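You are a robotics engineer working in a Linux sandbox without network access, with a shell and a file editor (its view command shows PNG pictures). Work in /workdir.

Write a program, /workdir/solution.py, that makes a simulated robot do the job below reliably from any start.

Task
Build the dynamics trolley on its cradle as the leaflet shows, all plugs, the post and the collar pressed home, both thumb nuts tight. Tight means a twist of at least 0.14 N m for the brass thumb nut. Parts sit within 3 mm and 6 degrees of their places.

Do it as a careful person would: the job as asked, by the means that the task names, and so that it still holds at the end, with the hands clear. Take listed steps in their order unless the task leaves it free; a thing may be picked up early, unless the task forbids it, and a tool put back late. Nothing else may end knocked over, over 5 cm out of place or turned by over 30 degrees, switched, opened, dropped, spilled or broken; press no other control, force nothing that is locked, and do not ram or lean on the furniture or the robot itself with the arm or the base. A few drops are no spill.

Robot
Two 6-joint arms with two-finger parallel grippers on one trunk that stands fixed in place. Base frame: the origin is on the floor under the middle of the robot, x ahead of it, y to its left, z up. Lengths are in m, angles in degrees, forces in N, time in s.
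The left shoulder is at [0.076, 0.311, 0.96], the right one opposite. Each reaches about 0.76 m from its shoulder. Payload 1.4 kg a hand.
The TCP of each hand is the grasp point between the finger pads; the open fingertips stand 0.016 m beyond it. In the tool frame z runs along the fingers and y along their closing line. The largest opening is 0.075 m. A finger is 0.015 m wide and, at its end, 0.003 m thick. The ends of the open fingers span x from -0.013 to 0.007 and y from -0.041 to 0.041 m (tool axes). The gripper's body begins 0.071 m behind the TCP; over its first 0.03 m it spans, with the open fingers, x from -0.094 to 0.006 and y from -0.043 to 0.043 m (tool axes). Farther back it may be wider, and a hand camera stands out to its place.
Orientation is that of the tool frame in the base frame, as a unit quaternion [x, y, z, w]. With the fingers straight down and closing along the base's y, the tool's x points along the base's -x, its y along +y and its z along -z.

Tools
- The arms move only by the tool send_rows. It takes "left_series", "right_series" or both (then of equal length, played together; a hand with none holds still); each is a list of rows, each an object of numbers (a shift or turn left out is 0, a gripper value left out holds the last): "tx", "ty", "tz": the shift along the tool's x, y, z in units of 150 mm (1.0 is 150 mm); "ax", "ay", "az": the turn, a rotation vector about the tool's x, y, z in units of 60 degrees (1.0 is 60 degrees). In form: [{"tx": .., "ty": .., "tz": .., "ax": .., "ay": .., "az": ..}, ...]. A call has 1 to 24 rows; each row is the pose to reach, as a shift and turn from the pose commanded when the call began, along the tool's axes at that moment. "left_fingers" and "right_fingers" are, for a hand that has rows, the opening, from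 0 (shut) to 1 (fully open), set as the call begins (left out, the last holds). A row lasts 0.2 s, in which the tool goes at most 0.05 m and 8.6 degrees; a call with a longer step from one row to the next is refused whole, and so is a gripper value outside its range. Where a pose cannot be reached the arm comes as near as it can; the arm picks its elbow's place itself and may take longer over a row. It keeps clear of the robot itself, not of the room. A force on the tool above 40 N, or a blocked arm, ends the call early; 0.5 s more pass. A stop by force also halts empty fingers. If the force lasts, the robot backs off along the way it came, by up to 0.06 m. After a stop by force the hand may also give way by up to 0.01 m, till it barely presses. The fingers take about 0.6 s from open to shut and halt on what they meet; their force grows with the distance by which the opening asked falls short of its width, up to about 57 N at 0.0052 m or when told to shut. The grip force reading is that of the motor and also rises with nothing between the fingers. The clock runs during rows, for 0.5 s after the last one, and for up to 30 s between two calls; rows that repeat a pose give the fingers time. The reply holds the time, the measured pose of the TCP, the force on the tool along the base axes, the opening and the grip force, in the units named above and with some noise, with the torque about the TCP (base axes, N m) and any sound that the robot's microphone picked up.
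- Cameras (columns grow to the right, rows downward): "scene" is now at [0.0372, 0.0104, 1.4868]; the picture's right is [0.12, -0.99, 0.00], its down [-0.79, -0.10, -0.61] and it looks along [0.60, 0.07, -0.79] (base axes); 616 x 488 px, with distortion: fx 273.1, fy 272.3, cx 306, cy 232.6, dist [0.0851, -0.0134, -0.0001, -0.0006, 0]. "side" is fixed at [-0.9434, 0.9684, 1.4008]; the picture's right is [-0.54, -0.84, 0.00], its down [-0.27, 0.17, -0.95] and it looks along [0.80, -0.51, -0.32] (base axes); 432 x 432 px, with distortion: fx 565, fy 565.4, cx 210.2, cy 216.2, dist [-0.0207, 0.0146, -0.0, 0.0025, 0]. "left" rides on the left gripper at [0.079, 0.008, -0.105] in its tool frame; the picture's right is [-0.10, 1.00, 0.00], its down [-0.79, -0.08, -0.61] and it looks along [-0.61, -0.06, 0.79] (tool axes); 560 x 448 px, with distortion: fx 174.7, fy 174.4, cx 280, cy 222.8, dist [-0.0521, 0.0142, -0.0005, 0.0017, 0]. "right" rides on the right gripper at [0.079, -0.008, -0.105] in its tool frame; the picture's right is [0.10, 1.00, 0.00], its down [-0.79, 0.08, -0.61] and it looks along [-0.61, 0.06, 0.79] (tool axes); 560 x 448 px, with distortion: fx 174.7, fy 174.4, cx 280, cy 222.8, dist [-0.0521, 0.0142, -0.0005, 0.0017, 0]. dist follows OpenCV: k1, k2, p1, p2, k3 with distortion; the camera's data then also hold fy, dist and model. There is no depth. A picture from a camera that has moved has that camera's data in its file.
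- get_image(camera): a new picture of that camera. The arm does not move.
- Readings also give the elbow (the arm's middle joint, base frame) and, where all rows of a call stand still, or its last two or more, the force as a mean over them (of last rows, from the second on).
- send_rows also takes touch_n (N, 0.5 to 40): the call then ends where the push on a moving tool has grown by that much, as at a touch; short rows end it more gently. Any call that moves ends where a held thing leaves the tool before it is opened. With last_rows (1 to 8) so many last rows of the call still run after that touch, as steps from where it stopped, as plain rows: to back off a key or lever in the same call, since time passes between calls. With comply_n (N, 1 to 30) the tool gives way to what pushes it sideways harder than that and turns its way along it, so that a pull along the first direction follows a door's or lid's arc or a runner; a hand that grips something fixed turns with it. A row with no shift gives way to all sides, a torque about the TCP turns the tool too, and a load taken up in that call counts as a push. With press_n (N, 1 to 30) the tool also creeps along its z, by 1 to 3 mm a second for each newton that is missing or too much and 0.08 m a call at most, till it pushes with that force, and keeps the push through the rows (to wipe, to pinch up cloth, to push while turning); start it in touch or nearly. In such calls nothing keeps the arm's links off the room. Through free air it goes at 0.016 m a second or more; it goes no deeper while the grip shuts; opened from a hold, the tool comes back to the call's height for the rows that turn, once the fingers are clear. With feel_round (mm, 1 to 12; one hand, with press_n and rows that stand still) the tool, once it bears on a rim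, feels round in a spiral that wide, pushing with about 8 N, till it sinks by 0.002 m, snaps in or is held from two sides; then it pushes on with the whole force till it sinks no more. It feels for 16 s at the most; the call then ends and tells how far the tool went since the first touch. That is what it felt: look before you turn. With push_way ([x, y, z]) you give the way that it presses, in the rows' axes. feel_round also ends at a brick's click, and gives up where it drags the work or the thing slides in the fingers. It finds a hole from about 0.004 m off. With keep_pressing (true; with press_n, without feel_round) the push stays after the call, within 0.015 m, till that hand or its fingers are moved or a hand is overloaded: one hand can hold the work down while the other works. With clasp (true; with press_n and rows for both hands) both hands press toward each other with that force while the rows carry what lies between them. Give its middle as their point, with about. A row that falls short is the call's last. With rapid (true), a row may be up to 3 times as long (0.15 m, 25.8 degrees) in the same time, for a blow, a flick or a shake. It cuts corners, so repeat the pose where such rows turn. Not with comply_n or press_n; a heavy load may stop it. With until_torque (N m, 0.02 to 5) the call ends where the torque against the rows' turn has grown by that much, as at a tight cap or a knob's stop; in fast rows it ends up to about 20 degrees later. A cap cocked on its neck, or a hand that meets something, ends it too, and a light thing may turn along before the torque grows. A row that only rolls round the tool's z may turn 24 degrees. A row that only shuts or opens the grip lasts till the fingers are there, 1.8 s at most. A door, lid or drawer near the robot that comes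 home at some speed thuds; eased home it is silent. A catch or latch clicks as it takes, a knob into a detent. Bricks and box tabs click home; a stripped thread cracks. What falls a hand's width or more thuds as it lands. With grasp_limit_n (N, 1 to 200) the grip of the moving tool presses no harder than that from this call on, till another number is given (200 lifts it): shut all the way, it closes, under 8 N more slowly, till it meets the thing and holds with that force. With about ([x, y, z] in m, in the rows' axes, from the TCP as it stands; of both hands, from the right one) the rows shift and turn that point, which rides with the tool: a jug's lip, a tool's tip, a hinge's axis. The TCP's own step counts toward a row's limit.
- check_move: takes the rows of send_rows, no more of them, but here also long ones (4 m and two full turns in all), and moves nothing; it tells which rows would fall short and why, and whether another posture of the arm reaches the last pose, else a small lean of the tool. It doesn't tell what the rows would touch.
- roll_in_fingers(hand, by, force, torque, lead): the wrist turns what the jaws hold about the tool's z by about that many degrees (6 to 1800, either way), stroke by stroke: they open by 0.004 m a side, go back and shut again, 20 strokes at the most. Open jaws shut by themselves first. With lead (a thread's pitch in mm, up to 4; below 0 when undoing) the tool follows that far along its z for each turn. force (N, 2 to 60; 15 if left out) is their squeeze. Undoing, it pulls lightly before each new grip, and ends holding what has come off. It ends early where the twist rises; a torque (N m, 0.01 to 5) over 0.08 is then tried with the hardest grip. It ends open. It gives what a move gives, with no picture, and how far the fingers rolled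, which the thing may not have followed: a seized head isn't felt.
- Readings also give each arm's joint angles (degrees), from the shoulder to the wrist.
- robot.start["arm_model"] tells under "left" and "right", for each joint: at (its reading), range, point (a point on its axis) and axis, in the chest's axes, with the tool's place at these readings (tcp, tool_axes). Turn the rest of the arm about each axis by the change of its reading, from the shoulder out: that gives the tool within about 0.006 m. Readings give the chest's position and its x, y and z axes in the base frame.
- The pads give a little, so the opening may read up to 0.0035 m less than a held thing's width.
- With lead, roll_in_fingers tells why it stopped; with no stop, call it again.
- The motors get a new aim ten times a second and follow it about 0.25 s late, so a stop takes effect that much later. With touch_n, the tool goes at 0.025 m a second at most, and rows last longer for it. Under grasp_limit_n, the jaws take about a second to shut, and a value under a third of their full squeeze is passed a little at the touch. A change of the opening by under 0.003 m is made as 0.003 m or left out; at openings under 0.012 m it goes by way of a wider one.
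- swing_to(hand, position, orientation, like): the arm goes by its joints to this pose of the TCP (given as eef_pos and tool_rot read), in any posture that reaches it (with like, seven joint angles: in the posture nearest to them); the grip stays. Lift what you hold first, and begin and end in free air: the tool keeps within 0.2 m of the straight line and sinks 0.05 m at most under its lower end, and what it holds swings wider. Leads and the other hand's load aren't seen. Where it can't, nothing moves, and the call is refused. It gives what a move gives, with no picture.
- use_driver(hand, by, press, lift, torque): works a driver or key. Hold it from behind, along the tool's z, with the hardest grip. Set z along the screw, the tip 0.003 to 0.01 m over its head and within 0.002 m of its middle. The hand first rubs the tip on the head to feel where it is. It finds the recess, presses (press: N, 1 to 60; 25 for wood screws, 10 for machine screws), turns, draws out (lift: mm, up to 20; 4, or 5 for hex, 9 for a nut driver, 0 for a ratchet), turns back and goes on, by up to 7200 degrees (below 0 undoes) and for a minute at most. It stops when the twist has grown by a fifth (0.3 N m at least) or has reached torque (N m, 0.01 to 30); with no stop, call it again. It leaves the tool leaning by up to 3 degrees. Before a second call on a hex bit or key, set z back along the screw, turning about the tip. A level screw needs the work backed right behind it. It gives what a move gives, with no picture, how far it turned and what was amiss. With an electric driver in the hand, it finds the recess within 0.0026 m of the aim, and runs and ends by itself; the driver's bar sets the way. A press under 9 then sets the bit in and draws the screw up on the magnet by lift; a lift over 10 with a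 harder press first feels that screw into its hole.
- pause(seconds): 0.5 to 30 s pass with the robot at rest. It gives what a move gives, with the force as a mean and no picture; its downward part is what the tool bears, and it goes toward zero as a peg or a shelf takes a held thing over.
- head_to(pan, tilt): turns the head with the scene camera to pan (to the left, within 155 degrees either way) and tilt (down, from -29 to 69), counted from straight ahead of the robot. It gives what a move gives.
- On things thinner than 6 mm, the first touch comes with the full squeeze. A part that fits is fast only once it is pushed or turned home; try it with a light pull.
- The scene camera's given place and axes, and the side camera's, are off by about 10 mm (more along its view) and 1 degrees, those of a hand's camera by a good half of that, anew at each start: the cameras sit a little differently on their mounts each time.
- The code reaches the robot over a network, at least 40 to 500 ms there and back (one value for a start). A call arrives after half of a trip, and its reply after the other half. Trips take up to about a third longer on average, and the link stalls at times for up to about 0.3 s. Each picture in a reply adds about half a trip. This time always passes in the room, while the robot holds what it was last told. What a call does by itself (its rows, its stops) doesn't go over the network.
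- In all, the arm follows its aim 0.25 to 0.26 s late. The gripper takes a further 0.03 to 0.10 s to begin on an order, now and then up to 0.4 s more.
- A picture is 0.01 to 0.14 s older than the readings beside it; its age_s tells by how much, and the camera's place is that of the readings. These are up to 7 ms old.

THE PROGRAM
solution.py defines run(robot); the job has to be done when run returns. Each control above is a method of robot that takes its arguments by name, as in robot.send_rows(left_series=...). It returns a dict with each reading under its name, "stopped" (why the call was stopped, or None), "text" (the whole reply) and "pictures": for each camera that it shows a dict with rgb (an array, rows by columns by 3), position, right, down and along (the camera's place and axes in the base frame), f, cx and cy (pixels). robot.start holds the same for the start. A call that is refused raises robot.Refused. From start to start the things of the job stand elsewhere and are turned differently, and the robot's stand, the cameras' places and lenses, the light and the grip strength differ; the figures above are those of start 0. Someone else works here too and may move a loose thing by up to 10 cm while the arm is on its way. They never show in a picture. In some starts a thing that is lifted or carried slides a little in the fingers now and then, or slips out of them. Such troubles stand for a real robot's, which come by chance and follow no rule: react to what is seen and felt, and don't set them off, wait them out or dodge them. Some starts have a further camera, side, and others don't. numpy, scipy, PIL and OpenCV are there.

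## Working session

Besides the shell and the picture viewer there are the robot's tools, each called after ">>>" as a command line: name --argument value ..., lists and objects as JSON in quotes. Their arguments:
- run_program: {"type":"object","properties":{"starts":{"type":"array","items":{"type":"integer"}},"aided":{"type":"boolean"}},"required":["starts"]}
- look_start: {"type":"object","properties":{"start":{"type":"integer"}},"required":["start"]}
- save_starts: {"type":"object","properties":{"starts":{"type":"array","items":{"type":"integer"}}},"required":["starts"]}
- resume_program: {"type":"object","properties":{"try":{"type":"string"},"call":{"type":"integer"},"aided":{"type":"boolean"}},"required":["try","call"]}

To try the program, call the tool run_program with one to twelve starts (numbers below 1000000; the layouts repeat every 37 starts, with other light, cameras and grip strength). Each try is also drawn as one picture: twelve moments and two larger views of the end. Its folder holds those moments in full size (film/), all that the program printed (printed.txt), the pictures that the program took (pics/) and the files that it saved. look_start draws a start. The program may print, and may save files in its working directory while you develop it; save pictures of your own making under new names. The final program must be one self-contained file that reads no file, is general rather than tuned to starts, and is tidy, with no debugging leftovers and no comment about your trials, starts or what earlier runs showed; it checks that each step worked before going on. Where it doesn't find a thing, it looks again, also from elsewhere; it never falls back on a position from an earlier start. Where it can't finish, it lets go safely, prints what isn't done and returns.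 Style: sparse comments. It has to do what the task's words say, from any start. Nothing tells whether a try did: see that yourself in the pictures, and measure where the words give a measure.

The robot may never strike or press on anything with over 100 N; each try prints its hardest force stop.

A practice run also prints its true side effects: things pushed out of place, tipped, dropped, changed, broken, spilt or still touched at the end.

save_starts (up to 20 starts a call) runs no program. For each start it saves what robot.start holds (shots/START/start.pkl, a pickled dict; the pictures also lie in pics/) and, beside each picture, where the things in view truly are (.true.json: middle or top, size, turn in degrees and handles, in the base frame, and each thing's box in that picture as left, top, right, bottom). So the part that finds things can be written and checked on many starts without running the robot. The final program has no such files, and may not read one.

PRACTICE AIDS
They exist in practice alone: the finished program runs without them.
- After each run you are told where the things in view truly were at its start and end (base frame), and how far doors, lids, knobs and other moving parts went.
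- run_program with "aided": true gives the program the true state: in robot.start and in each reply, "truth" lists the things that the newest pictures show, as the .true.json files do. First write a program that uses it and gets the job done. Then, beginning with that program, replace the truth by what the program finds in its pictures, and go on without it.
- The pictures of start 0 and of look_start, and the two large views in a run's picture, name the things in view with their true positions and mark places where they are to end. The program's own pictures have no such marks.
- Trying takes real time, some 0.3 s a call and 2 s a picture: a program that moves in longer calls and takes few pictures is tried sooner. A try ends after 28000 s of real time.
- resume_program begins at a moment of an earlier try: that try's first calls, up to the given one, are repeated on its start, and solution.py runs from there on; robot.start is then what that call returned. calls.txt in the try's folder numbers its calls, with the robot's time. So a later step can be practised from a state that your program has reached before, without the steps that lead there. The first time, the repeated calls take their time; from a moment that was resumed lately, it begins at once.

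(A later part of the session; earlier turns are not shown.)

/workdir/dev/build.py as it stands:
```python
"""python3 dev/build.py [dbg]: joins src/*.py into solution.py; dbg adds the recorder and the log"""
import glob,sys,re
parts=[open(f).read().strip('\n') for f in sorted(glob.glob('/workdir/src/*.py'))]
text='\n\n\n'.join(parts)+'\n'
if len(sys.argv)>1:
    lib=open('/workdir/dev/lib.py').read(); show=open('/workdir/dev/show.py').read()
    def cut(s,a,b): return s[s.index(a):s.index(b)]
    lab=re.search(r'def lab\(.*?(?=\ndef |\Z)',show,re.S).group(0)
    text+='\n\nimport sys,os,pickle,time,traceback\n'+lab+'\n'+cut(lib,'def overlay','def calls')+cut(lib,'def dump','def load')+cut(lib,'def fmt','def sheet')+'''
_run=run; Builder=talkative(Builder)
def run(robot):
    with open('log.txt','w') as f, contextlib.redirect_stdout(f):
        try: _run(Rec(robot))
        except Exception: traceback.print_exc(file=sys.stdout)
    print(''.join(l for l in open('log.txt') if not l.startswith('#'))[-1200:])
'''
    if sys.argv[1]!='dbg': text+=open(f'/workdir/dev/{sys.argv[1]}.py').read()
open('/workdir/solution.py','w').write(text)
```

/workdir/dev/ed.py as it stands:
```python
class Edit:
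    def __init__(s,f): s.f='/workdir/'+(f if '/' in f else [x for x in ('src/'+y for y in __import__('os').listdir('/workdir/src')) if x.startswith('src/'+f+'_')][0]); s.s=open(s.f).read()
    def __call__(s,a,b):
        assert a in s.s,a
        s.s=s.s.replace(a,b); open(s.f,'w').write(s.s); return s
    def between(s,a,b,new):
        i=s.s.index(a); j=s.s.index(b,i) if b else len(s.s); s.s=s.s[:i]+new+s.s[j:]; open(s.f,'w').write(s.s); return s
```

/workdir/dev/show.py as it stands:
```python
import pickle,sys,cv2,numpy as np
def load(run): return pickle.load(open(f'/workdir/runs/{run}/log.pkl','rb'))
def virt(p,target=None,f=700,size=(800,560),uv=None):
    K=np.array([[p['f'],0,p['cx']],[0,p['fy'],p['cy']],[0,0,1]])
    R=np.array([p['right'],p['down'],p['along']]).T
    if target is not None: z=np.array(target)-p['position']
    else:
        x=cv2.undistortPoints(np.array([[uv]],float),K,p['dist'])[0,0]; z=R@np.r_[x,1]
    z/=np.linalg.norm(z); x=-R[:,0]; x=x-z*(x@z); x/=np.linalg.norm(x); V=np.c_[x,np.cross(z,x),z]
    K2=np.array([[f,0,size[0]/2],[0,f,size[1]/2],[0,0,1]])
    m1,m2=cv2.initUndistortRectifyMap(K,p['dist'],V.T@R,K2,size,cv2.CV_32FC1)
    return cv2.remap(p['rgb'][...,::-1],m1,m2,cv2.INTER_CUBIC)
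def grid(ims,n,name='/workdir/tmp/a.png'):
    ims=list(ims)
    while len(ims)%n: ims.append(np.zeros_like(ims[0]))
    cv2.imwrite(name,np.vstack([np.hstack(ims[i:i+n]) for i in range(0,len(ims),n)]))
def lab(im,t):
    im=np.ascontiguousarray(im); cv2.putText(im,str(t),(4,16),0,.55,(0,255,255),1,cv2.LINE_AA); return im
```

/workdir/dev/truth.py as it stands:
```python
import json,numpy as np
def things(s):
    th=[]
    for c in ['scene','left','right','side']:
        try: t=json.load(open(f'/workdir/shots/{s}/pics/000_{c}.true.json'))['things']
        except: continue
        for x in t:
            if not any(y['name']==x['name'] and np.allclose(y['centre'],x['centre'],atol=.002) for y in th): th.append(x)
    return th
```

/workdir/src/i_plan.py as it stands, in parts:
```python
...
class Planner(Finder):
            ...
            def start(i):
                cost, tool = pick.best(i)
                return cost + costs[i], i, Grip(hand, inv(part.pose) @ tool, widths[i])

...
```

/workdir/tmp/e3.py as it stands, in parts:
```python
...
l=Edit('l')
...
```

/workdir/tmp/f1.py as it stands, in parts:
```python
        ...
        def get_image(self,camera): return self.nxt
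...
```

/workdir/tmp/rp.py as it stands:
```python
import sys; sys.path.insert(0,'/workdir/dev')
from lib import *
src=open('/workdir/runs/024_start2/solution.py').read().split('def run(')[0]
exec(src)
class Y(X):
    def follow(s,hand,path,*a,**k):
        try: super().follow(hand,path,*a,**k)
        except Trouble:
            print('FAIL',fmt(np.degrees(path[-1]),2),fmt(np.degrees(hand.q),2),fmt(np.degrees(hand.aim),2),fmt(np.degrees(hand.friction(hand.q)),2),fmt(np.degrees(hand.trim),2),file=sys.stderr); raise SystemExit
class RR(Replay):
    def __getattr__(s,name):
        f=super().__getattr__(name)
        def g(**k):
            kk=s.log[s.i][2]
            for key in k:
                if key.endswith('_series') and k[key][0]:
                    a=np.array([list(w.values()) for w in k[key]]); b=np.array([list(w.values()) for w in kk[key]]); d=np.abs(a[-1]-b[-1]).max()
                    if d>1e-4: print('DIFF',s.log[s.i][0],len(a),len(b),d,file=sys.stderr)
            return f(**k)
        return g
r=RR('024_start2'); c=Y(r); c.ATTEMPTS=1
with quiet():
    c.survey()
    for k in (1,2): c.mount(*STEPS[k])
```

```bash
cd /workdir && grep -n "SLIDE\|SOUNDED" runs/042_*/log.txt | cut -c1-200; cat dev/lg.sh; sed -n 14,28p dev/lib.py; sed -n 66,197p dev/lib.py
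```

```text
#!/bin/bash
# lg.sh RUN FROM TO
awk -v a=$2 -v b=$3 '/^#/{n=substr($1,2)+0} n>=a&&n<=b' /workdir/runs/$1/log.txt | grep -v -E 'TEXT stops so far: [0-9]+ \[|^  File|^    ' | sed -E 's/^(#[0-9]+) [0-9]+s +/\1 /; s/ local  doubt.*//; s/ doubt.*//; s/the commanded pose is now the measured one//; s/-?\b0\.0([] ])/0\1/g' | cut -c1-170
class Rec:
    """Records all calls."""
    def __init__(s,robot,n=0): pickle.dump(robot.start,open("start.pkl","wb")); s.robot=robot; s.start=robot.start; s.Refused=robot.Refused; s.log=[]; s.n=n; s.t=0; s.truth=s.last_truth=None
    def __getattr__(s,name):
        if name.startswith('__'): raise AttributeError(name)
        def f(**k):
            r=getattr(s.robot,name)(**k); s.n+=1; s.t=r.get('time_s',s.t)
            with open('calls.pkl','ab') as fh: pickle.dump((s.n,name,k,{a:b for a,b in r.items() if a!='pictures'}),fh)
            if r.get('pictures'):
                os.makedirs('raw',exist_ok=True); pickle.dump(r,open(f'raw/{s.n:04d}.pkl','wb'))
            if 'truth' in r: s.last_truth=r['truth']
            if 'truth' in r and name=='get_image': s.truth=r['truth']
            return r
        return f
    def save(s): pickle.dump(s.start,open('start.pkl','wb'))
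def talkative(base):
    class Dev(base):
        def say(s,*a): print(f'#{s.robot.n} {s.robot.t:.0f}s',*a,flush=True)
        def call(s,control,**k):
            r=super().call(control,**k)
            extra=[l for l in r['text'].split('\n') if l.strip() and not l.startswith(('time_s','left_','right_','chest','head')) and 'joints allow' not in l]
            extra=[l for l in extra if not l.startswith('stops so far')]
            if extra: s.say('   TEXT',' | '.join(extra)[:400],fmt(max((h.force for h in s.hands),key=norm)))
            return r
        def look(s,hand,*wanted):
            sc=super().look(hand,*wanted); s.compare()
            if wanted:
                p=s.current if s.current in wanted else None; first=wanted[0]
                if p or not (s.current and s.holder(s.current)): s.say(f'  look {hand.name[0]}',first.name,f'{sc.get(first,9):.2f}',*([p.name,f'{sc.get(p,9):.2f}'] if p else []))
                s.picture(hand,p or s.current or first,wanted)
            return sc
        def true(s,part,ref=None):
            ts=[t for t in s.robot.last_truth or [] if NAMES.get(t['name'])==part.name]
            if not ts: return 'T?'
            t=min(ts,key=lambda t:norm(np.array(t['centre'])*1000-part.middle))
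            return 'T'+fmt(np.array(t['centre'])*1000-(part.middle if ref is None else ref))+f"/{t['tilt']}"
        def state(s,part):
            o=s.offset(part); h=s.holder(part)
            return fmt(o[0])+f'{o[1]:.0f} '+s.true(part,apply(part.carrier.pose@part.place,part.shape.centre))+(' F'+fmt(h.force,0) if h else '')
        def locate(s,part,eyes,*a):
            before=part.local.copy(); t=time.time(); r=super().locate(part,eyes,*a)
            if getattr(s,'mute',0): s.say('    scan',f'{r:.2f}',s.true(part)); return r
            s.say('  locate',''.join(e.name[0] for e in eyes),f'{r:.2f}','moved',six(unstep(inv(before)@part.local)),s.true(part),f'{time.time()-t:.0f}s' if time.time()-t>4 else '')
            for e in eyes: s.picture(e,part,list(dict.fromkeys(s.family(s.cradle)+[part])),e.pn)
            return r
        def take_picture(s,hand):
            r=super().take_picture(hand)
            if hand: hand.pn=s.robot.n
            return r
        def sink(s,part,h):
            if h<part.travel: s.say('  ready',s.state(part))
            super().sink(part,h); s.say('  sunk',s.state(part))
        def has_entered(s,part):
            r=super().has_entered(part); s.say('ENTER',part.name,r,s.state(part),'lean',round(np.degrees(np.arccos(np.clip(-s.holder(part).pose[2,2],-1,1))))); return r
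        def sweep(s,part,*a):
            n=s.robot.n; super().sweep(part,*a)
            if s.robot.n>n: s.say('  swept',s.robot.n-n,s.state(part))
        def zigzag(s,part,*a):
            n=s.robot.n; super().zigzag(part,*a); s.say('  zigzag',s.robot.n-n,s.state(part))
        def gauge(s,part):
            r=super().gauge(part); s.say('  gauge',f'{r:.1f}',s.state(part)); return r
        def lower_home(s,part):
            r=super().lower_home(part); s.say('HOME',part.name,r,s.state(part)); return r
        def push(s,hand,force,point):
            super().push(hand,force,point)
            if norm(force)>8: s.say('  press',fmt(force,0),s.state(s.current),fmt(hand.force,0))
        def press_home(s,part):
            r=super().press_home(part); s.say('HOME',part.name,part.snapped,s.state(part)); return r
        def review(s,part,eyes):
            r=super().review(part,eyes); s.say('REVIEW',part.name,f'{r:.2f}',s.state(part)); return r
        def poke(s,part,*a):
            s.say('POKE',part.name); return super().poke(part,*a)
        def follow(s,hand,path,*a,**k):
            try: super().follow(hand,path,*a,**k)
            except Trouble: s.say('FOLLOW',fmt(np.degrees(path[-1])),fmt(np.degrees(hand.q-path[-1]))); raise
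        def persist(s,what,action):
            def act(attempt):
                try: return action(attempt)
                except Exception as e:
                    s.say('TROUBLE',type(e).__name__,e,'<'.join(f.name+str(f.lineno) for f in traceback.extract_tb(e.__traceback__)[::-1] if 'lib.py' not in f.filename)); raise
            return super().persist(what,act)
        def mount(s,name,*a):
            super().mount(name,*a); s.say('DONE',len(STEPS)-len(s.todo),name,f'cpu {time.process_time():.0f}')
            try: dump(s,f's{s.robot.n}.pkl')
            except Exception as e: s.say('no dump',repr(e))
        def draw_out(s,part):
            if part.forced: s.say('DRAW OUT',part.name)
            super().draw_out(part)
        def compare(s):
            told=s.__dict__.setdefault('_told',{})
            for t in s.robot.truth or []:
                ps=[p for p in s.parts if p.name==NAMES.get(t['name'])]
                if ps and all(p.found for p in ps) and s.robot.n>14:
                    d=min((np.array(t['centre'])*1000-apply(p.pose,p.shape.centre) for p in ps),key=norm)
                    if norm(d)>9 and norm(told.get(t['name'],0)-d)>6: s.say('  TRUTH',t['name'],fmt(d,0),t['centre'],t['yaw'],t['tilt']); told[t['name']]=d
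        def settle(s,hand,*a,**k):
            n=s.robot.n; r=super().settle(hand,*a,**k)
            if r>1: s.say(f'  settle {r:.2f} in',s.robot.n-n)
            return r
        def picture(s,hand,p,wanted,n=None):
            n=n or s.robot.n
            os.makedirs('ov',exist_ok=True)
            uv=hand.picture.project(apply(inv(hand.camera.pose),apply(p.pose,p.shape.centre)))
            u,v=np.clip(uv,(90,70),hand.picture.size-(90,70)).astype(int)
            try: cv2.imwrite(f'ov/{n:04d}.jpg',lab(overlay(hand.picture,hand.camera.pose,s.bodies(),list(wanted),3,(u-90,v-70,u+90,v+70)),f'{n} {hand.name[0]} {p.name}'))
            except Exception as e: print(e)
        def twists(s,*a):
            out=[]
            try:
                for t in super().twists(*a): out.append(t); yield t
            finally: s.say('  twists',fmt(out,2),a[1].turned,f'{a[0].opening:.1f}')
        def strokes(s,*a):
            h,g=super().strokes(*a); s.say('STROKES',h.name,len(g),round(np.degrees(np.arccos(np.clip(-g[0,2,2],-1,1))))); return h,g
        def close_on(s,part,grip,*a):
            try: super().close_on(part,grip,*a)
            finally: s.say('  closed',f'{grip.hand.opening:.1f}/{grip.width:.1f}',six(unstep(inv(part.pose@grip.pose)@grip.hand.pose)))
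        def plan(s,part,*a):
            t=time.time(); r=super().plan(part,*a); s.focus=part
            lean=lambda T:round(np.degrees(np.arccos(np.clip(-T[2,2],-1,1))))
            s.say('PLAN',part.name,f'{r[0]:.1f}',[(g.hand.name[0],round(float(g.width)),lean(part.pose@g.pose)) for g in r[1] or []],f'{time.time()-t:.0f}s'); return r
        def rel(s,a,b):
            ts={NAMES.get(t['name']):t for t in s.robot.last_truth or []}
            if a not in ts or b not in ts: return 'R?'
            return 'R'+fmt((np.array(ts[a]['centre'])-ts[b]['centre'])*1000)+f" tilt {ts[a]['tilt']} yaw {ts[a]['yaw']}/{ts[b]['yaw']}"
        def shift_board(s,way,whim):
            b=s.knob.parent; before=b.pose; s.say('SHIFT',fmt(way,0))
            super().shift_board(way,whim); s.say('SHIFTED',six(unstep(inv(before)@b.pose)),'off',six(unstep(inv(s.cradle.pose@b.place)@b.pose)))
        def examine(s,card):
            before=card.local.copy(); s.mute=True
            try: super().examine(card)
            finally: s.mute=False
            s.say('EXAMINE moved',six(unstep(inv(before)@card.local)),s.true(card),'tilt',round(np.degrees(np.arccos(card.pose[2,2]))),f'{s.showing(card,s.hands):.2f}')
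            for e in s.hands: s.picture(e,card,[card]+s.hands,e.pn)
        def centre(s,card,eyes):
            s.say('CENTRE',s.state(card),s.rel('card','clip')); super().centre(card,eyes); s.say('CENTRED',s.state(card),s.rel('card','clip'))
        def confirm(s,part,*a):
            try: super().confirm(part,*a)
            finally:
                if part.name=='card': s.say('CARD',s.state(part),s.rel('card','clip'))
        def mind_pins(s,part,views):
            before=part.local.copy(); super().mind_pins(part,views); s.say('  pins',part.name,'flipped' if angle(before,part.local)>90 else 'kept')
        def square_up(s,part):
            before=part.pose; super().square_up(part); s.say('  square',six(unstep(inv(before)@part.pose)))
        def inspect(s,part,spot):
            r=super().inspect(part,spot); s.say('inspect',part.name,fmt(spot),f'{r:.2f}',fmt(part.middle,0),fmt(part.pose[:3,2],2),s.true(part)); return r
    Dev.__qualname__=Dev.__name__='Dev'; globals()['Dev']=Dev
    return Devgrep: runs/042_*/log.txt: No such file or directory
```

```bash
cd /workdir && ls runs | tail -30; for d in runs/042_*; do echo $d $(ls $d) $(ls $d/ov 2>/dev/null | wc -l); done; ls runs/041_start296 runs/039_start235 | head -40; df -h . ; du -sh runs tmp shots
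```

```text
039_start254
039_start258
040_start260
040_start261
040_start262
040_start264
040_start265
040_start267
040_start268
040_start276
041_start296
041_start297
041_start298
041_start299
041_start300
041_start301
041_start302
041_start304
041_start305
041_start306
042_start297
042_start303
042_start307
042_start308
042_start309
042_start310
042_start311
042_start312
042_start313
042_start314
runs/042_start297 ov raw 0
runs/042_start303 ov 0
runs/042_start307 ov 0
runs/042_start308 ov 0
runs/042_start309 ov 0
runs/042_start310 ov 0
runs/042_start311 ov 0
runs/042_start312 ov 0
runs/042_start313 ov 0
runs/042_start314 ov 0
runs/039_start235:
ov
raw

runs/041_start296:
ov
raw
Filesystem      Size  Used Avail Use% Mounted on
/dev/vda        252G   22G   60G  28% /
16G	runs
4.7G	tmp
154M	shots
```

```bash
cd /workdir && for d in runs/*; do n=$(find $d -type f | wc -l); [ $n -gt 0 ] && echo -n "$d:$n "; done; echo; ls -la src dev solution.py | head -50; diff -r src tmp/src_042 && echo same; ls /tmp/bash_jobs.* 2>/dev/null | head -3; find / -name "log.txt" -newer /workdir/tmp/e70.py 2>/dev/null | head
```

```text
runs/005_start0:5 runs/006_start7:5 runs/007_start7:6 runs/008_start5:4 runs/009_start5:5 runs/010_start0:5 runs/011_start1:5 runs/011_start2:5 runs/012_start2:5 runs/013_start0:10 runs/013_start6:8 runs/014_start7:37 runs/015_start7:32 runs/016_start2:40 runs/016_start7:126 runs/017_start7:23 runs/018_start7:24 runs/019_start7:7 runs/020_start7:18 runs/021_start7:10 runs/022_start11:16 runs/022_start14:16 runs/022_start2:16 runs/023_start0:52 runs/023_start19:129 runs/023_start2:59 runs/023_start23:81 runs/023_start33:112 runs/023_start7:107 runs/024_start0:8 runs/024_start19:46 runs/024_start2:46 runs/024_start23:137 runs/024_start33:107 runs/024_start7:54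 runs/025_start0:252 runs/025_start1:69 runs/025_start23:108 runs/025_start26:65 runs/025_start4:230 runs/025_start7:323 runs/026_start7:5 runs/027_start0:273 runs/027_start1:127 runs/027_start14:19 runs/027_start16:125 runs/027_start2:156 runs/027_start21:307 runs/027_start23:168 runs/027_start26:96 runs/027_start30:140 runs/027_start33:200 runs/027_start6:172 runs/027_start9:237 runs/028_start38:238 runs/028_start39:185 runs/028_start41:298 runs/028_start42:357 runs/028_start43:175 runs/028_start44:413 runs/028_start46:213 runs/028_start54:284 runs/028_start57:341 runs/028_start63:317 runs/028_start67:314 runs/028_start70:186 runs/029_start41:46 runs/029_start42:46 runs/029_start57:46 runs/029_start67:48 runs/030_start14:78 runs/030_start15:70 runs/030_start2:78 runs/030_start29:88 runs/030_start30:102 runs/030_start5:38 runs/030_start6:78 runs/030_start9:54 runs/031_start104:21 runs/031_start14:21 runs/031_start30:21 runs/031_start43:23 runs/031_start46:20 runs/031_start67:27 runs/031_start83:20 runs/031_start88:21 runs/031_start9:20 runs/032_start14:64 runs/032_start15:64 runs/032_start17:64 runs/032_start2:128 runs/032_start21:64 runs/032_start30:120 runs/032_start5:52 runs/032_start9:64 runs/033_start113:564 runs/033_start117:498 runs/033_start120:561 runs/033_start125:406 runs/033_start126:377 runs/033_start132:565 runs/033_start141:631 runs/033_start144:551 runs/034_start125:13 runs/035_start113:13 runs/036_start148:524 runs/036_start149:463 runs/036_start151:243 runs/036_start153:650 runs/036_start155:515 runs/036_start156:419 runs/036_start159:511 runs/036_start164:503 runs/037_start188:161 runs/037_start189:409 runs/037_start195:463 runs/037_start197:474 runs/037_start202:495 runs/037_start203:440 runs/037_start205:530 runs/037_start208:690 runs/037_start211:405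 runs/037_start216:500 runs/037_start219:520 runs/037_start220:501 runs/038_start208:21 
-rw-r--r-- 1 agent agent 161333 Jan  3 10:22 solution.py

dev:
total 88
drwxr-xr-x 3 agent agent  4096 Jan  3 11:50 .
drwxr-xr-x 9 agent agent  4096 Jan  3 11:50 ..
drwxr-xr-x 2 agent agent  4096 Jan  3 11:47 __pycache__
-rw-r--r-- 1 agent agent  3997 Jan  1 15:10 ba.py
-rw-r--r-- 1 agent agent  3346 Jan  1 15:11 ba2.py
-rw-r--r-- 1 agent agent  1042 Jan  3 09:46 build.py
-rw-r--r-- 1 agent agent   466 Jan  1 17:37 ed.py
-rw-r--r-- 1 agent agent  2060 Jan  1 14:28 ex.py
-rw-r--r-- 1 agent agent   908 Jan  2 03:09 go.py
-rwxr-xr-x 1 agent agent   331 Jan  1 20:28 lg.sh
-rw-r--r-- 1 agent agent 14234 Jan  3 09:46 lib.py
-rw-r--r-- 1 agent agent  1242 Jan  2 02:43 mock.py
-rw-r--r-- 1 agent agent  5050 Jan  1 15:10 models.py
-rw-r--r-- 1 agent agent     8 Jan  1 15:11 models_over.py
-rw-r--r-- 1 agent agent   718 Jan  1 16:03 plot.py
-rw-r--r-- 1 agent agent  1485 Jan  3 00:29 rp.py
-rw-r--r-- 1 agent agent  1062 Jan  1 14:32 show.py
-rw-r--r-- 1 agent agent   363 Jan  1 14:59 truth.py

src:
total 172
drwxr-xr-x 2 agent agent  4096 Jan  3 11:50 .
drwxr-xr-x 9 agent agent  4096 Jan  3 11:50 ..
-rw-r--r-- 1 agent agent  8785 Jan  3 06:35 a_geom.py
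-rw-r--r-- 1 agent agent 11558 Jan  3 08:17 b_models.py
-rw-r--r-- 1 agent agent 11260 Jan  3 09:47 c_view.py
-rw-r--r-- 1 agent agent  3800 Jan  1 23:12 d_chain.py
-rw-r--r-- 1 agent agent  8170 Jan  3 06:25 e_belief.py
-rw-r--r-- 1 agent agent  6483 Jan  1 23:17 f_hand.py
-rw-r--r-- 1 agent agent 14404 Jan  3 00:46 g_cell.py
-rw-r--r-- 1 agent agent 25109 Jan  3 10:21 h_find.py
-rw-r--r-- 1 agent agent 12016 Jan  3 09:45 i_plan.py
-rw-r--r-- 1 agent agent 34484 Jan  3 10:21 j_build.py
-rw-r--r-- 1 agent agent  4739 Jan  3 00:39 k_turn.py
-rw-r--r-- 1 agent agent  7132 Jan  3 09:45 l_run.py
Only in src: a_geom.py
Only in src: b_models.py
Only in src: c_view.py
Only in src: d_chain.py
Only in src: e_belief.py
Only in src: f_hand.py
Only in src: g_cell.py
Only in src: h_find.py
Only in src: i_plan.py
Only in src: j_build.py
Only in src: k_turn.py
Only in src: l_run.py
df2aed755d67
```

```bash
cd /workdir && ls -la; du -sh tmp/* | sort -h | tail -12; ls -t tmp | head -30; sleep 20; du -s runs tmp; grep -c "def sound" src/j_build.py; grep -n "class Dropper" solution.py
```

```text
total 216
drwxr-xr-x   9 agent agent   4096 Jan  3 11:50 .
drwxr-xr-x  22 root  root    4096 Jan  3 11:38 ..
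drwxr-xr-x   3 agent agent   4096 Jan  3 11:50 dev
drwxr-xr-x   2 agent agent   4096 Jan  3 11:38 pics
drwxr-xr-x 168 agent agent   4096 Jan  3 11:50 runs
drwxr-xr-x  39 agent agent   4096 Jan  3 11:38 shots
-rw-r--r--   1 agent agent 161333 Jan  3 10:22 solution.py
drwxr-xr-x   2 agent agent   4096 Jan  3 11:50 src
drwxr-xr-x   3 agent agent   4096 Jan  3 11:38 start0
drwxr-xr-x  23 agent agent  12288 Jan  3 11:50 tmp
8.8M	tmp/st_033_start113_1336.pkl
8.8M	tmp/st_033_start125_1225.pkl
8.8M	tmp/st_033_start125_1237.pkl
12M	tmp/rp
26M	tmp/v126.pkl
31M	tmp/ba0.pkl
31M	tmp/ba1.pkl
31M	tmp/set0.pkl
35M	tmp/set2.pkl
699M	tmp/insp
1.6G	tmp/plugs
2.3G	tmp/ep
src_039
src_040
src_041
src_042
posts
rp
insp
plugs
src_037
src_mem
src_036
ep
src_033
src_031
src_028
src_025
src_027
src_024
src_023
src_ctx5
__pycache__
a.png
e63.py
e62.py
e61.py
t1.py
e60.py
m1.txt
m2.txt
i1a.txt
16404072	runs
4912976	tmp
1
2995:class Dropper(Builder):
```

```bash
cd /workdir && sed -n '2995,$p' solution.py > dev/post.py && cp solution.py tmp/solution_042post.py && cp src/* tmp/src_042/ && rm -rf tmp/ep tmp/plugs tmp/insp tmp/st_0*.pkl tmp/ba?.pkl tmp/set?.pkl tmp/v126.pkl && find runs -maxdepth 2 \( -name raw -o -name ov \) -type d | xargs rm -rf && find runs -name 's[0-9]*.pkl' -delete && du -sh runs tmp && find . -type f | wc -l && python3 dev/build.py post && cmp solution.py tmp/solution_042post.py && echo identical; cat dev/rp.py; sed -n 216,233p dev/lib.py; ls tmp/*.py | tr '\n' ' '
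```

```text
1.6G	runs
35M	tmp
1951
identical
"""state(run, call): the builder as it was at that call of a dbg run (SRC must be that run's source)"""
from lib import *
import lib
Dev=talkative(TOP)
def state(run,until,hook=None,loud=False):
    d=f'/workdir/runs/{run}'; ns=[int(os.path.basename(f)[1:-4]) for f in glob.glob(d+'/s[0-9]*.pkl')]; n=max([k for k in ns if k<=until],default=0)
    r=Again(run,n,until); cwd=os.getcwd(); os.makedirs('/workdir/tmp/rp',exist_ok=True); os.chdir('/workdir/tmp/rp')
    with contextlib.redirect_stdout(sys.stdout if loud else open('log.txt','w')):
        if n: c=load(f'{d}/s{n}.pkl',r); del c.todo[0]
        else: c=Dev(r)
        if hook: hook(c)
        try:
            if not n: c.persist('looking round',lambda a:c.survey())
            while c.todo: c.mount(*c.todo[0]); del c.todo[0]
            c.persist('putting the board back',c.put_back)
        except Again.Halt: pass
    os.chdir(cwd); return c
def wire(hand,items,centre,half=45,S=6):
    pic,cam=hand.picture,hand.camera.pose; u,v=pic.project(apply(inv(cam),centre)).astype(int)
    im=cv2.resize(np.clip(pic.rgb[v-half:v+half,u-half:u+half,::-1],0,255).astype(np.uint8),None,fx=S,fy=S,interpolation=cv2.INTER_CUBIC)
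    for pts,col in items:
        for q in (pic.project(apply(inv(cam),pts))-(u-half,v-half)+.5)*S: cv2.circle(im,tuple(int(x) for x in q),1,col,-1)
    return cv2.rotate(im,cv2.ROTATE_180)
def circle(T,x,y,z,r): return apply(T,np.array([(x+r*np.cos(a),y+r*np.sin(a),z) for a in np.arange(0,6.28,.3)]))
class Again:
    """Replays a recorded run; raises Halt at call `until`."""
    Refused=type('Refused',(Exception,),{})
    class Halt(BaseException): pass
    def __init__(s,run,n=0,until=10**9):
        s.d=glob.glob(f'/workdir/runs/{run}')[0]; s.log=calls(s.d); s.n=n; s.t=0; s.until=until; s.truth=s.last_truth=None
        s.start=pickle.load(open(s.d+'/start.pkl','rb')) if os.path.exists(s.d+'/start.pkl') else None
    def __getattr__(s,name):
        if name.startswith('__'): raise AttributeError(name)
        def f(**k):
            if s.n>=s.until or s.n+1 not in s.log: raise s.Halt
            s.n+=1; nm,kk,r=s.log[s.n]; assert nm==name,(s.n,nm,name)
            if name=='get_image': r=pickle.load(open(f'{s.d}/raw/{s.n:04d}.pkl','rb'))
            s.t=r.get('time_s',s.t)
            if 'truth' in r: s.last_truth=r['truth']
            if 'truth' in r and name=='get_image': s.truth=r['truth']
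            return r
        return f
tmp/all.py tmp/ba.py tmp/bl.py tmp/blk.py tmp/c30.py tmp/cd.py tmp/cdm.py tmp/chk.py tmp/chk2.py tmp/chk3.py tmp/coll2.py tmp/collect.py tmp/d1.py tmp/d2.py tmp/d3.py tmp/d4.py tmp/d5.py tmp/d6.py tmp/d7.py tmp/dr.py tmp/drift.py tmp/e.py tmp/e1.py tmp/e2.py tmp/e3.py tmp/e30.py tmp/e31.py tmp/e32.py tmp/e33.py tmp/e34.py tmp/e35.py tmp/e36.py tmp/e37.py tmp/e38.py tmp/e39.py tmp/e4.py tmp/e40.py tmp/e41.py tmp/e43.py tmp/e44.py tmp/e5.py tmp/e50.py tmp/e51.py tmp/e52.py tmp/e60.py tmp/e61.py tmp/e62.py tmp/e63.py tmp/e64.py tmp/ed2.py tmp/el.py tmp/ent.py tmp/es.py tmp/ev.py tmp/ev2.py tmp/ev_sum.py tmp/evo.py tmp/f1.py tmp/face1.py tmp/fing.py tmp/fing2.py tmp/fing3.py tmp/fp.py tmp/fr.py tmp/g.py tmp/gt.py tmp/gt2.py tmp/gt3.py tmp/held.py tmp/hs.py tmp/hs2.py tmp/hy.py tmp/i1.py tmp/i2.py tmp/i3.py tmp/id.py tmp/id2.py tmp/id3.py tmp/id4.py tmp/id5.py tmp/ins_lib.py tmp/jl.py tmp/jq.py tmp/k.py tmp/k1.py tmp/k2.py tmp/kp.py tmp/kp2.py tmp/lay.py tmp/lf.py tmp/lib023.py tmp/lift.py tmp/loc.py tmp/loc2.py tmp/look2.py tmp/mem.py tmp/mkset.py tmp/mv.py tmp/nutfit.py tmp/p1.py tmp/p2.py tmp/p3.py tmp/pin1.py tmp/pin2.py tmp/pk.py tmp/pl.py tmp/pl2.py tmp/pl3.py tmp/pl4.py tmp/pl_lib.py tmp/pr.py tmp/q.py tmp/q1.py tmp/q2.py tmp/r1.py tmp/r2.py tmp/raw.py tmp/reach.py tmp/rec.py tmp/rel.py tmp/rot.py tmp/rows.py tmp/rp.py tmp/s1.py tmp/s2.py tmp/s3.py tmp/sh.py tmp/shade.py tmp/sk.py tmp/slim.py tmp/snap.py tmp/solution_037dbg.py tmp/solution_042post.py tmp/sw.py tmp/sw2.py tmp/t.py tmp/t1.py tmp/t2.py tmp/t3.py tmp/t36.py tmp/t4.py tmp/t41.py tmp/t42.py tmp/t50.py tmp/t51.py tmp/t52.py tmp/tab.py tmp/tail.py tmp/tr.py tmp/v.py tmp/vv.py tmp/wt.py tmp/x1.py tmp/yaw.py tmp/z.py 
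```

```bash
cd /workdir && cat > solution.py <<'EOF'
def run(robot):
    print(robot.start['text'])
EOF
cat runs/038_start208/calls.txt | head -5; ls runs/038_start208
```

```text
1 0.9 s swing_to
2 1.8 s swing_to
3 5.5 s send_rows
4 9.5 s send_rows
5 10.8 s head_to
calls.pkl
calls.txt
film.png
log.txt
printed.txt
solution.py
start.pkl
v0.pkl
v1.pkl
v2.pkl
v3.pkl
```

>>> resume_program --try "042_start309" --call 560 --aided true

```text
start 309: the program ran to its end; ended at 1008 s after 0 calls; force stops 1, the hardest at 212 N; side effects: none; picture: runs/043_start309/film.png
truly, at the start (base frame, m): wheel set middle [0.429, 0.296, 0.785], turned -96.0 degrees; wheel set middle [0.421, 0.219, 0.785], turned -96.0 degrees; ballast block middle [0.537, 0.269, 0.772], turned -96.0 degrees; trolley deck middle [0.595, 0.202, 0.779], turned -96.0 degrees; brass mass middle [0.394, -0.336, 0.776], turned -177.0 degrees; brass mass middle [0.397, -0.416, 0.776], turned -177.0 degrees; red mass middle [0.401, -0.496, 0.777], turned -177.0 degrees; timing card middle [0.532, -0.409, 0.789], turned -87.0 degrees; axle keeper middle [0.382, 0.142, 0.764], turned -96.0 degrees; brass thumb nut middle [0.318, -0.335, 0.769], turned -177.0 degrees; axle keeper middle [0.441, 0.135, 0.764], turned -96.0 degrees; brass thumb nut middle [0.322, -0.4, 0.769], turned -177.0 degrees; mass post middle [0.327, -0.504, 0.778], turned -177.0 degrees; grip collar middle [0.324, -0.454, 0.769], turned -177.0 degrees; card clip middle [0.463, -0.328, 0.773], turned -87.0 degrees; red buffer middle [0.471, -0.487, 0.766], turned -87.0 degrees
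truly, at the end (base frame, m): wheel set middle [0.429, 0.296, 0.785], turned -96.0 degrees; wheel set middle [0.421, 0.219, 0.785], turned -96.0 degrees; ballast block middle [0.537, 0.269, 0.772], turned -96.0 degrees; trolley deck middle [0.489, -0.1, 0.812], turned -90.0 degrees; brass mass middle [0.394, -0.336, 0.776], turned -177.0 degrees; brass mass middle [0.397, -0.416, 0.776], turned -177.0 degrees; red mass middle [0.401, -0.496, 0.777], turned -177.0 degrees; timing card middle [0.532, -0.409, 0.789], turned -87.0 degrees; axle keeper middle [0.382, 0.142, 0.764], turned -96.0 degrees; brass thumb nut middle [0.318, -0.335, 0.769], turned -177.0 degrees; axle keeper middle [0.441, 0.135, 0.764], turned -96.0 degrees; brass thumb nut middle [0.322, -0.4, 0.769], turned -177.0 degrees; mass post middle [0.489, -0.099, 0.837], turned -105.0 degrees; grip collar middle [0.324, -0.454, 0.769], turned -177.0 degrees; card clip middle [0.463, -0.328, 0.773], turned -87.0 degrees; red buffer middle [0.471, -0.487, 0.766], turned -87.0 degrees
time_s: 1007.4
left_eef_pos: [0.288, 0.4494, 0.9798]
left_tool_rot: [-0.001, 1.0, -0.001, 0.0]
left_ft_force: [2.7, 0.2, 1.0]
left_ft_torque: [-0.08, -0.06, 0.07]
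left_opening: 0.0132
left_grasp_force: 0.0
left_joint angles: [-28.8, 8.4, 0.0, 95.6, 76.0, 89.9, -28.8]
left_elbow: [0.1111, 0.3279, 1.2211]
right_eef_pos: [0.4782, -0.1042, 0.8943]
right_tool_rot: [-0.222, 0.849, 0.132, 0.462]
right_ft_force: [0.2, 0.3, -2.6]
right_ft_torque: [0.01, -0.05, -0.02]
right_opening: 0.0281
right_grasp_force: 0.0
right_joint angles: [23.1, 14.2, 0.0, 127.4, -18.8, 83.7, -2.8]
right_elbow: [0.1381, -0.2671, 1.216]
right joints allow a turn about the tool's z of: [120.0, -110.0]
chest position: [-0.0001, -0.0001, 0.96]
chest axes: [[1.0, 0.0, 0.0], [0.0, 1.0, 0.0], [0.0, 0.0, 1.0]]
head pan, tilt: [-0.1, 51.9]
stops so far: 1, the hardest at 212 N
```

```bash
cd /workdir; ls runs/043_start309 runs/043_start309/*/ | head -40; awk '{printf "%s:%s%s ", $1,$2,substr($4,1,1)} NF>4{print $0}' runs/043_start309/calls.txt | head -c 9000
```

```text
runs/043_start309:
calls.txt
film
film.png
printed.txt
solution.py

runs/043_start309/film/:
00_0s.png
01_42s.png
02_85s.png
03_123s.png
04_183s.png
05_258s.png
06_320s.png
07_447s.png
08_616s.png
09_762s.png
10_895s.png
11_1008s.png
1:1.2s 2:2.3s 3:7.3s 4:10.1s 5:11.7h 6:12.1g 7:18.8s 8:19.2g 9:24.7s 10:25.1g 11:31.3s 12:33.2s 13:36.4s 14:36.8g 15:41.4s 16:41.8g 17:47.5s 18:48.9h 19:49.3g 20:56.2s 21:56.6g 22:59.1s 23:59.5g 24:61.9s 25:63.2s 26:64.5s 27:65.8s 28:67.1s 29:68.5s 30:68.9g 31:71.7s 32:77.4s 33:78.9s 34:85.2s 35:86.9s 36:87.3g 37:88.2g 38:91.4s 39:91.8g 40:92.6g 41:95.1s 42:96.5s 43:98.0s 44:98.3g 45:100.7s 46:102.2s 47:102.6g 48:104.6s 49:106.0s 50:108.3s 51:108.7g 52:109.5g 53:115.9s 54:117.0s 55:122.8s 56:124.3s 57:125.7h 58:126.1g 59:130.9s 60:131.2g 61:134.0s 62:134.4g 63:137.2s 64:138.5s 65:139.8s 66:140.2g 67:143.0s 68:144.3s 69:145.6s 70:151.8s 71:154.1s 72:156.8s 73:158.2s 74:160.5s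 75:165.1s 76:166.5h 77:166.8g 78:172.0s 79:172.4g 80:177.2s 81:177.6g 82:183.0s 83:183.4g 84:188.5s 85:188.9g 86:191.6s 87:192.0g 88:193.8s 89:196.3s 90:197.7s 91:198.0g 92:200.9s 93:202.2s 94:203.5s 95:208.1s 96:210.7s 97:212.0s 98:214.3s 99:219.3s 100:220.9h 101:221.3g 102:226.4s 103:226.8g 104:230.7s 105:231.1g 106:236.2s 107:236.6g 108:243.6s 109:244.0g 110:245.9s 111:248.0s 112:248.4g 113:250.3s 114:252.0s 115:253.4s 116:254.7s 117:255.1g 118:258.0s 119:263.9s 120:265.2s 121:266.5s 122:272.4s 123:272.8g 124:273.7g 125:277.3s 126:279.4s 127:280.9s 128:282.4s 129:282.8g 130:283.6g 131:286.2s 132:287.5s 133:289.0s 134:290.5s 135:290.9g 136:293.3s 137:294.8s 138:296.3s 139:297.6s 140:298.9s 141:300.2s 142:301.5s 143:302.9s 144:304.2s 145:305.7s 146:307.0s 147:308.4s 148:309.9s 149:310.3g 150:316.6s 151:318.8s 152:320.3s 153:321.8s 154:323.1s 155:324.4s 156:325.9s 157:327.3s 158:328.8s 159:330.3s 160:331.8s 161:333.1s 162:334.4s 163:335.8s 164:337.2s 165:338.6s 166:339.0g 167:340.9s 168:342.0s 169:343.3s 170:344.4s 171:346.3s 172:350.8s 173:351.9s 174:357.9s 175:359.0s 176:359.4g 177:360.2g 178:363.1s 179:365.2s 180:366.7s 181:368.2s 182:368.6g 183:369.4g 184:371.8s 185:373.1s 186:374.6s 187:376.1s 188:376.5g 189:380.7s 190:382.2s 191:384.5s 192:385.8s 193:387.1s 194:388.4s 195:389.7s 196:391.2s 197:392.7s 198:393.1g 199:397.1s 200:398.6s 201:400.7s 202:402.0s 203:403.3s 204:404.6s 205:406.0s 206:407.3s 207:408.6s 208:410.1s 209:411.4s 210:412.7s 211:414.2s 212:414.6g 213:418.6s 214:420.1s 215:422.4s 216:423.7s 217:425.0s 218:426.3s 219:427.8s 220:429.2s 221:430.5s 222:432.0s 223:432.4g 224:436.4s 225:437.9s 226:440.2s 227:440.6g 228:441.5g 229:444.1s 230:445.5s 231:446.8s 232:448.1s 233:449.4s 234:450.7s 235:452.0s 236:453.5s 237:455.1s 238:455.4g 239:459.5s 240:461.0s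 241:463.3s 242:464.6s 243:465.9s 244:467.2s 245:468.5s 246:469.8s 247:471.3s 248:472.8s 249:473.2g 250:477.2s 251:478.7s 252:481.0s 253:482.4s 254:483.7s 255:485.1s 256:486.7s 257:487.2g 258:491.6s 259:493.1s 260:495.5s 261:496.8s 262:498.1s 263:499.4s 264:500.8s 265:502.1s 266:503.7s 267:505.2s 268:505.6g 269:509.7s 270:511.2s 271:513.5s 272:513.9g 273:514.7g 274:517.4s 275:518.7s 276:520.1s 277:521.4s 278:522.7s 279:524.2s 280:525.7s 281:526.1g 282:530.1s 283:531.6s 284:533.9s 285:535.2s 286:536.5s 287:537.9s 288:539.2s 289:540.5s 290:542.0s 291:543.5s 292:543.9g 293:548.1s 294:549.6s 295:551.7s 296:553.0s 297:554.4s 298:555.7s 299:557.0s 300:558.5s 301:559.8s 302:561.1s 303:562.7s 304:563.1g 305:567.3s 306:568.8s 307:571.2s 308:572.5s 309:573.8s 310:575.1s 311:576.4s 312:577.9s 313:579.4s 314:579.8g 315:584.0s 316:585.5s 317:586.8s 318:588.1s 319:589.6s 320:592.1s 321:594.0s 322:596.5s 323:597.7s 324:600.0s 325:600.4g 326:601.2g 327:604.2s 328:606.3s 329:607.8s 330:609.5s 331:609.9g 332:610.7g 333:613.1s 334:614.5s 335:615.8s 336:617.1s 337:618.4s 338:619.7s 339:621.2s 340:622.6s 341:623.9s 342:625.4s 343:625.8g 344:629.8s 345:631.3s 346:633.5s 347:635.0s 348:636.3s 349:637.6s 350:638.9s 351:640.2s 352:641.5s 353:643.0s 354:644.3s 355:645.6s 356:646.9s 357:648.4s 358:648.8g 359:652.8s 360:654.3s 361:656.6s 362:658.1s 363:659.4s 364:660.7s 365:662.2s 366:662.6g 367:666.8s 368:668.3s 369:670.6s 370:671.9s 371:673.2s 372:674.5s 373:675.8s 374:677.3s 375:678.6s 376:679.9s 377:681.4s 378:681.8g 379:686.0s 380:687.5s 381:689.8s 382:690.2g 383:691.0g 384:693.8s 385:695.1s 386:696.6s 387:697.9s 388:699.2s 389:700.5s 390:702.1s 391:702.5g 392:706.6s 393:708.1s 394:710.5s 395:711.8s 396:713.1s 397:714.3s 398:715.6s 399:717.0s 400:718.3s 401:719.8s 402:721.1s 403:722.4s 404:723.9s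 405:724.3g 406:728.5s 407:730.0s 408:732.3s 409:733.8s 410:735.6s 411:736.0g 412:740.0s 413:741.5s 414:743.6s 415:744.9s 416:746.2s 417:747.5s 418:748.9s 419:750.2s 420:751.4s 421:752.9s 422:754.2s 423:755.6s 424:757.0s 425:757.4g 426:761.6s 427:763.1s 428:765.4s 429:765.8g 430:766.6g 431:769.1s 432:770.4s 433:771.7s 434:773.0s 435:774.3s 436:775.8s 437:777.1s 438:778.4s 439:779.9s 440:780.5g 441:784.6s 442:786.1s 443:788.5s 444:789.8s 445:791.3s 446:793.0s 447:793.4g 448:797.6s 449:799.1s 450:801.4s 451:802.7s 452:804.0s 453:805.3s 454:806.6s 455:807.9s 456:809.2s 457:810.7s 458:812.0s 459:813.4s 460:814.9s 461:815.3g 462:819.5s 463:821.0s 464:823.3s 465:824.6s 466:825.9s 467:827.3s 468:828.5s 469:829.9s 470:831.4s 471:832.7s 472:834.0s 473:835.5s 474:835.9g 475:840.1s 476:841.6s 477:842.9s 478:844.2s 479:845.7s 480:848.2s 481:854.3s 482:858.4s 483:860.9s 484:862.3s 485:864.6s 486:870.4s 487:876.4s 488:877.6s 489:879.1h 490:879.5g 491:884.7s 492:885.1g 493:889.8s 494:890.1g 495:895.2s 496:895.6g 497:903.6s 498:904.0g 499:906.1s 500:908.0s 501:908.4g 502:910.3s 503:911.7s 504:913.0s 505:914.9s 506:916.2s 507:917.5s 508:917.9g 509:920.7s 510:926.5s 511:928.9s 512:930.2s 513:936.1s 514:937.2s 515:937.7g 516:938.5g 517:941.8s 518:943.9s 519:945.4s 520:946.9s 521:947.3g 522:948.2g 523:950.8s 524:952.1s 525:953.4s 526:954.7s 527:956.0s 528:957.5s 529:958.9s 530:960.2s 531:961.5s 532:962.8s 533:964.3s 534:965.7s 535:967.2s 536:968.5s 537:969.8s 538:971.1s 539:972.4s 540:973.7s 541:975.1s 542:976.4s 543:977.7s 544:979.0s 545:980.5s 546:980.9g 547:987.3s 548:988.4s 549:989.9s 550:991.4s 551:992.9s 552:994.4s 553:995.7s 554:997.2s 555:999.0s 556:1000.3s 557:1002.2s 558:1003.7s 559:1005.1s 560:1007.4s 
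```

View /workdir/runs/043_start309/film.png

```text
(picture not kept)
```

```bash
cd /workdir && grep swing runs/043_start309/calls.txt | tr '\n' ';'; cat > solution.py <<'EOF'
import cv2
def run(robot):
    print('\n'.join(l for l in robot.start['text'].split('\n') if not l.startswith(('left','chest','head'))))
    for c in ('right','left','scene'):
        r=robot.get_image(camera=c); cv2.imwrite(c+'.png',r['pictures'][c]['rgb'][...,::-1])
        if c=='right': print([(t['name'],t['centre'],t['tilt']) for t in r['truth'] if t['name'] in ('mass post','trolley deck')])
EOF
```

```text
1 1.2 s swing_to;2 2.3 s swing_to;168 342.0 s swing_to;170 344.4 s swing_to;
```

>>> resume_program --try "042_start309" --call 163 --aided true

```text
start 309: the program ran to its end; ended at 338 s after 3 calls; force stops 1, the hardest at 212 N; side effects: tr post is still touched; picture: runs/044_start309/film.png
truly, at the start (base frame, m): wheel set middle [0.429, 0.296, 0.785], turned -96.0 degrees; wheel set middle [0.421, 0.219, 0.785], turned -96.0 degrees; ballast block middle [0.537, 0.269, 0.772], turned -96.0 degrees; trolley deck middle [0.595, 0.202, 0.779], turned -96.0 degrees; brass mass middle [0.394, -0.336, 0.776], turned -177.0 degrees; brass mass middle [0.397, -0.416, 0.776], turned -177.0 degrees; red mass middle [0.401, -0.496, 0.777], turned -177.0 degrees; timing card middle [0.532, -0.409, 0.789], turned -87.0 degrees; axle keeper middle [0.382, 0.142, 0.764], turned -96.0 degrees; brass thumb nut middle [0.318, -0.335, 0.769], turned -177.0 degrees; axle keeper middle [0.441, 0.135, 0.764], turned -96.0 degrees; brass thumb nut middle [0.322, -0.4, 0.769], turned -177.0 degrees; mass post middle [0.327, -0.504, 0.778], turned -177.0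 degrees; grip collar middle [0.324, -0.454, 0.769], turned -177.0 degrees; card clip middle [0.463, -0.328, 0.773], turned -87.0 degrees; red buffer middle [0.471, -0.487, 0.766], turned -87.0 degrees
truly, at the end (base frame, m): wheel set middle [0.429, 0.296, 0.785], turned -96.0 degrees; wheel set middle [0.421, 0.219, 0.785], turned -96.0 degrees; ballast block middle [0.537, 0.269, 0.772], turned -96.0 degrees; trolley deck middle [0.489, -0.101, 0.812], turned -90.0 degrees; brass mass middle [0.394, -0.336, 0.776], turned -177.0 degrees; brass mass middle [0.397, -0.416, 0.776], turned -177.0 degrees; red mass middle [0.401, -0.496, 0.777], turned -177.0 degrees; timing card middle [0.532, -0.409, 0.789], turned -87.0 degrees; axle keeper middle [0.382, 0.142, 0.764], turned -96.0 degrees; brass thumb nut middle [0.318, -0.335, 0.769], turned -177.0 degrees; axle keeper middle [0.441, 0.135, 0.764], turned -96.0 degrees; brass thumb nut middle [0.322, -0.4, 0.769], turned -177.0 degrees; mass post middle [0.447, -0.098, 0.798], turned 59.0 degrees; grip collar middle [0.324, -0.454, 0.769], turned -177.0 degrees; card clip middle [0.463, -0.328, 0.773], turned -87.0 degrees; red buffer middle [0.471, -0.487, 0.766], turned -87.0 degrees
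time_s: 335.8
right_eef_pos: [0.4269, -0.0901, 0.7751]
right_tool_rot: [0.871, -0.299, 0.333, 0.202]
right_ft_force: [0.4, 0.1, 0.7]
right_ft_torque: [0.04, 0.07, -0.06]
right_opening: 0.0106
right_grasp_force: 54.0
right_joint angles: [50.3, 57.1, 0.0, 89.1, 44.4, 134.8, -87.4]
right_elbow: [0.2141, -0.1141, 1.103]
right joints allow a turn about the tool's z of: [210.0, -20.0]
stops so far: 1, the hardest at 212 N
stopped in row 2 (right hand): the force on the tool passed its limit at 212 N (the readings are from after the stop); the commanded pose is now the measured one
[('trolley deck', [0.489, -0.101, 0.812], 0), ('mass post', [0.447, -0.098, 0.798], 143)]
```

>>> resume_program --try "042_start309" --call 150 --aided true

```text
start 309: the program ran to its end; ended at 319 s after 3 calls; force stops 0; side effects: tr post is still touched; picture: runs/045_start309/film.png
truly, at the start (base frame, m): wheel set middle [0.429, 0.296, 0.785], turned -96.0 degrees; wheel set middle [0.421, 0.219, 0.785], turned -96.0 degrees; ballast block middle [0.537, 0.269, 0.772], turned -96.0 degrees; trolley deck middle [0.595, 0.202, 0.779], turned -96.0 degrees; brass mass middle [0.394, -0.336, 0.776], turned -177.0 degrees; brass mass middle [0.397, -0.416, 0.776], turned -177.0 degrees; red mass middle [0.401, -0.496, 0.777], turned -177.0 degrees; timing card middle [0.532, -0.409, 0.789], turned -87.0 degrees; axle keeper middle [0.382, 0.142, 0.764], turned -96.0 degrees; brass thumb nut middle [0.318, -0.335, 0.769], turned -177.0 degrees; axle keeper middle [0.441, 0.135, 0.764], turned -96.0 degrees; brass thumb nut middle [0.322, -0.4, 0.769], turned -177.0 degrees; mass post middle [0.327, -0.504, 0.778], turned -177.0 degrees; grip collar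 middle [0.324, -0.454, 0.769], turned -177.0 degrees; card clip middle [0.463, -0.328, 0.773], turned -87.0 degrees; red buffer middle [0.471, -0.487, 0.766], turned -87.0 degrees
truly, at the end (base frame, m): wheel set middle [0.429, 0.296, 0.785], turned -96.0 degrees; wheel set middle [0.421, 0.219, 0.785], turned -96.0 degrees; ballast block middle [0.537, 0.269, 0.772], turned -96.0 degrees; trolley deck middle [0.489, -0.1, 0.812], turned -90.0 degrees; brass mass middle [0.394, -0.336, 0.776], turned -177.0 degrees; brass mass middle [0.397, -0.416, 0.776], turned -177.0 degrees; red mass middle [0.401, -0.496, 0.777], turned -177.0 degrees; timing card middle [0.532, -0.409, 0.789], turned -87.0 degrees; axle keeper middle [0.382, 0.142, 0.764], turned -96.0 degrees; brass thumb nut middle [0.318, -0.335, 0.769], turned -177.0 degrees; axle keeper middle [0.441, 0.135, 0.764], turned -96.0 degrees; brass thumb nut middle [0.322, -0.4, 0.769], turned -177.0 degrees; mass post middle [0.485, -0.103, 0.849], turned 44.0 degrees; grip collar middle [0.324, -0.454, 0.769], turned -177.0 degrees; card clip middle [0.463, -0.328, 0.773], turned -87.0 degrees; red buffer middle [0.471, -0.487, 0.766], turned -87.0 degrees
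time_s: 316.6
right_eef_pos: [0.4733, -0.0979, 0.8693]
right_tool_rot: [0.817, -0.372, 0.417, 0.145]
right_ft_force: [0.2, -0.7, 8.2]
right_ft_torque: [0.0, -0.07, -0.03]
right_opening: 0.0106
right_grasp_force: 54.0
right_joint angles: [46.2, 48.3, 0.0, 85.3, 46.4, 142.3, -84.7]
right_elbow: [0.2101, -0.1431, 1.136]
[('trolley deck', [0.489, -0.1, 0.812], 0), ('mass post', [0.485, -0.103, 0.849], 6)]
```

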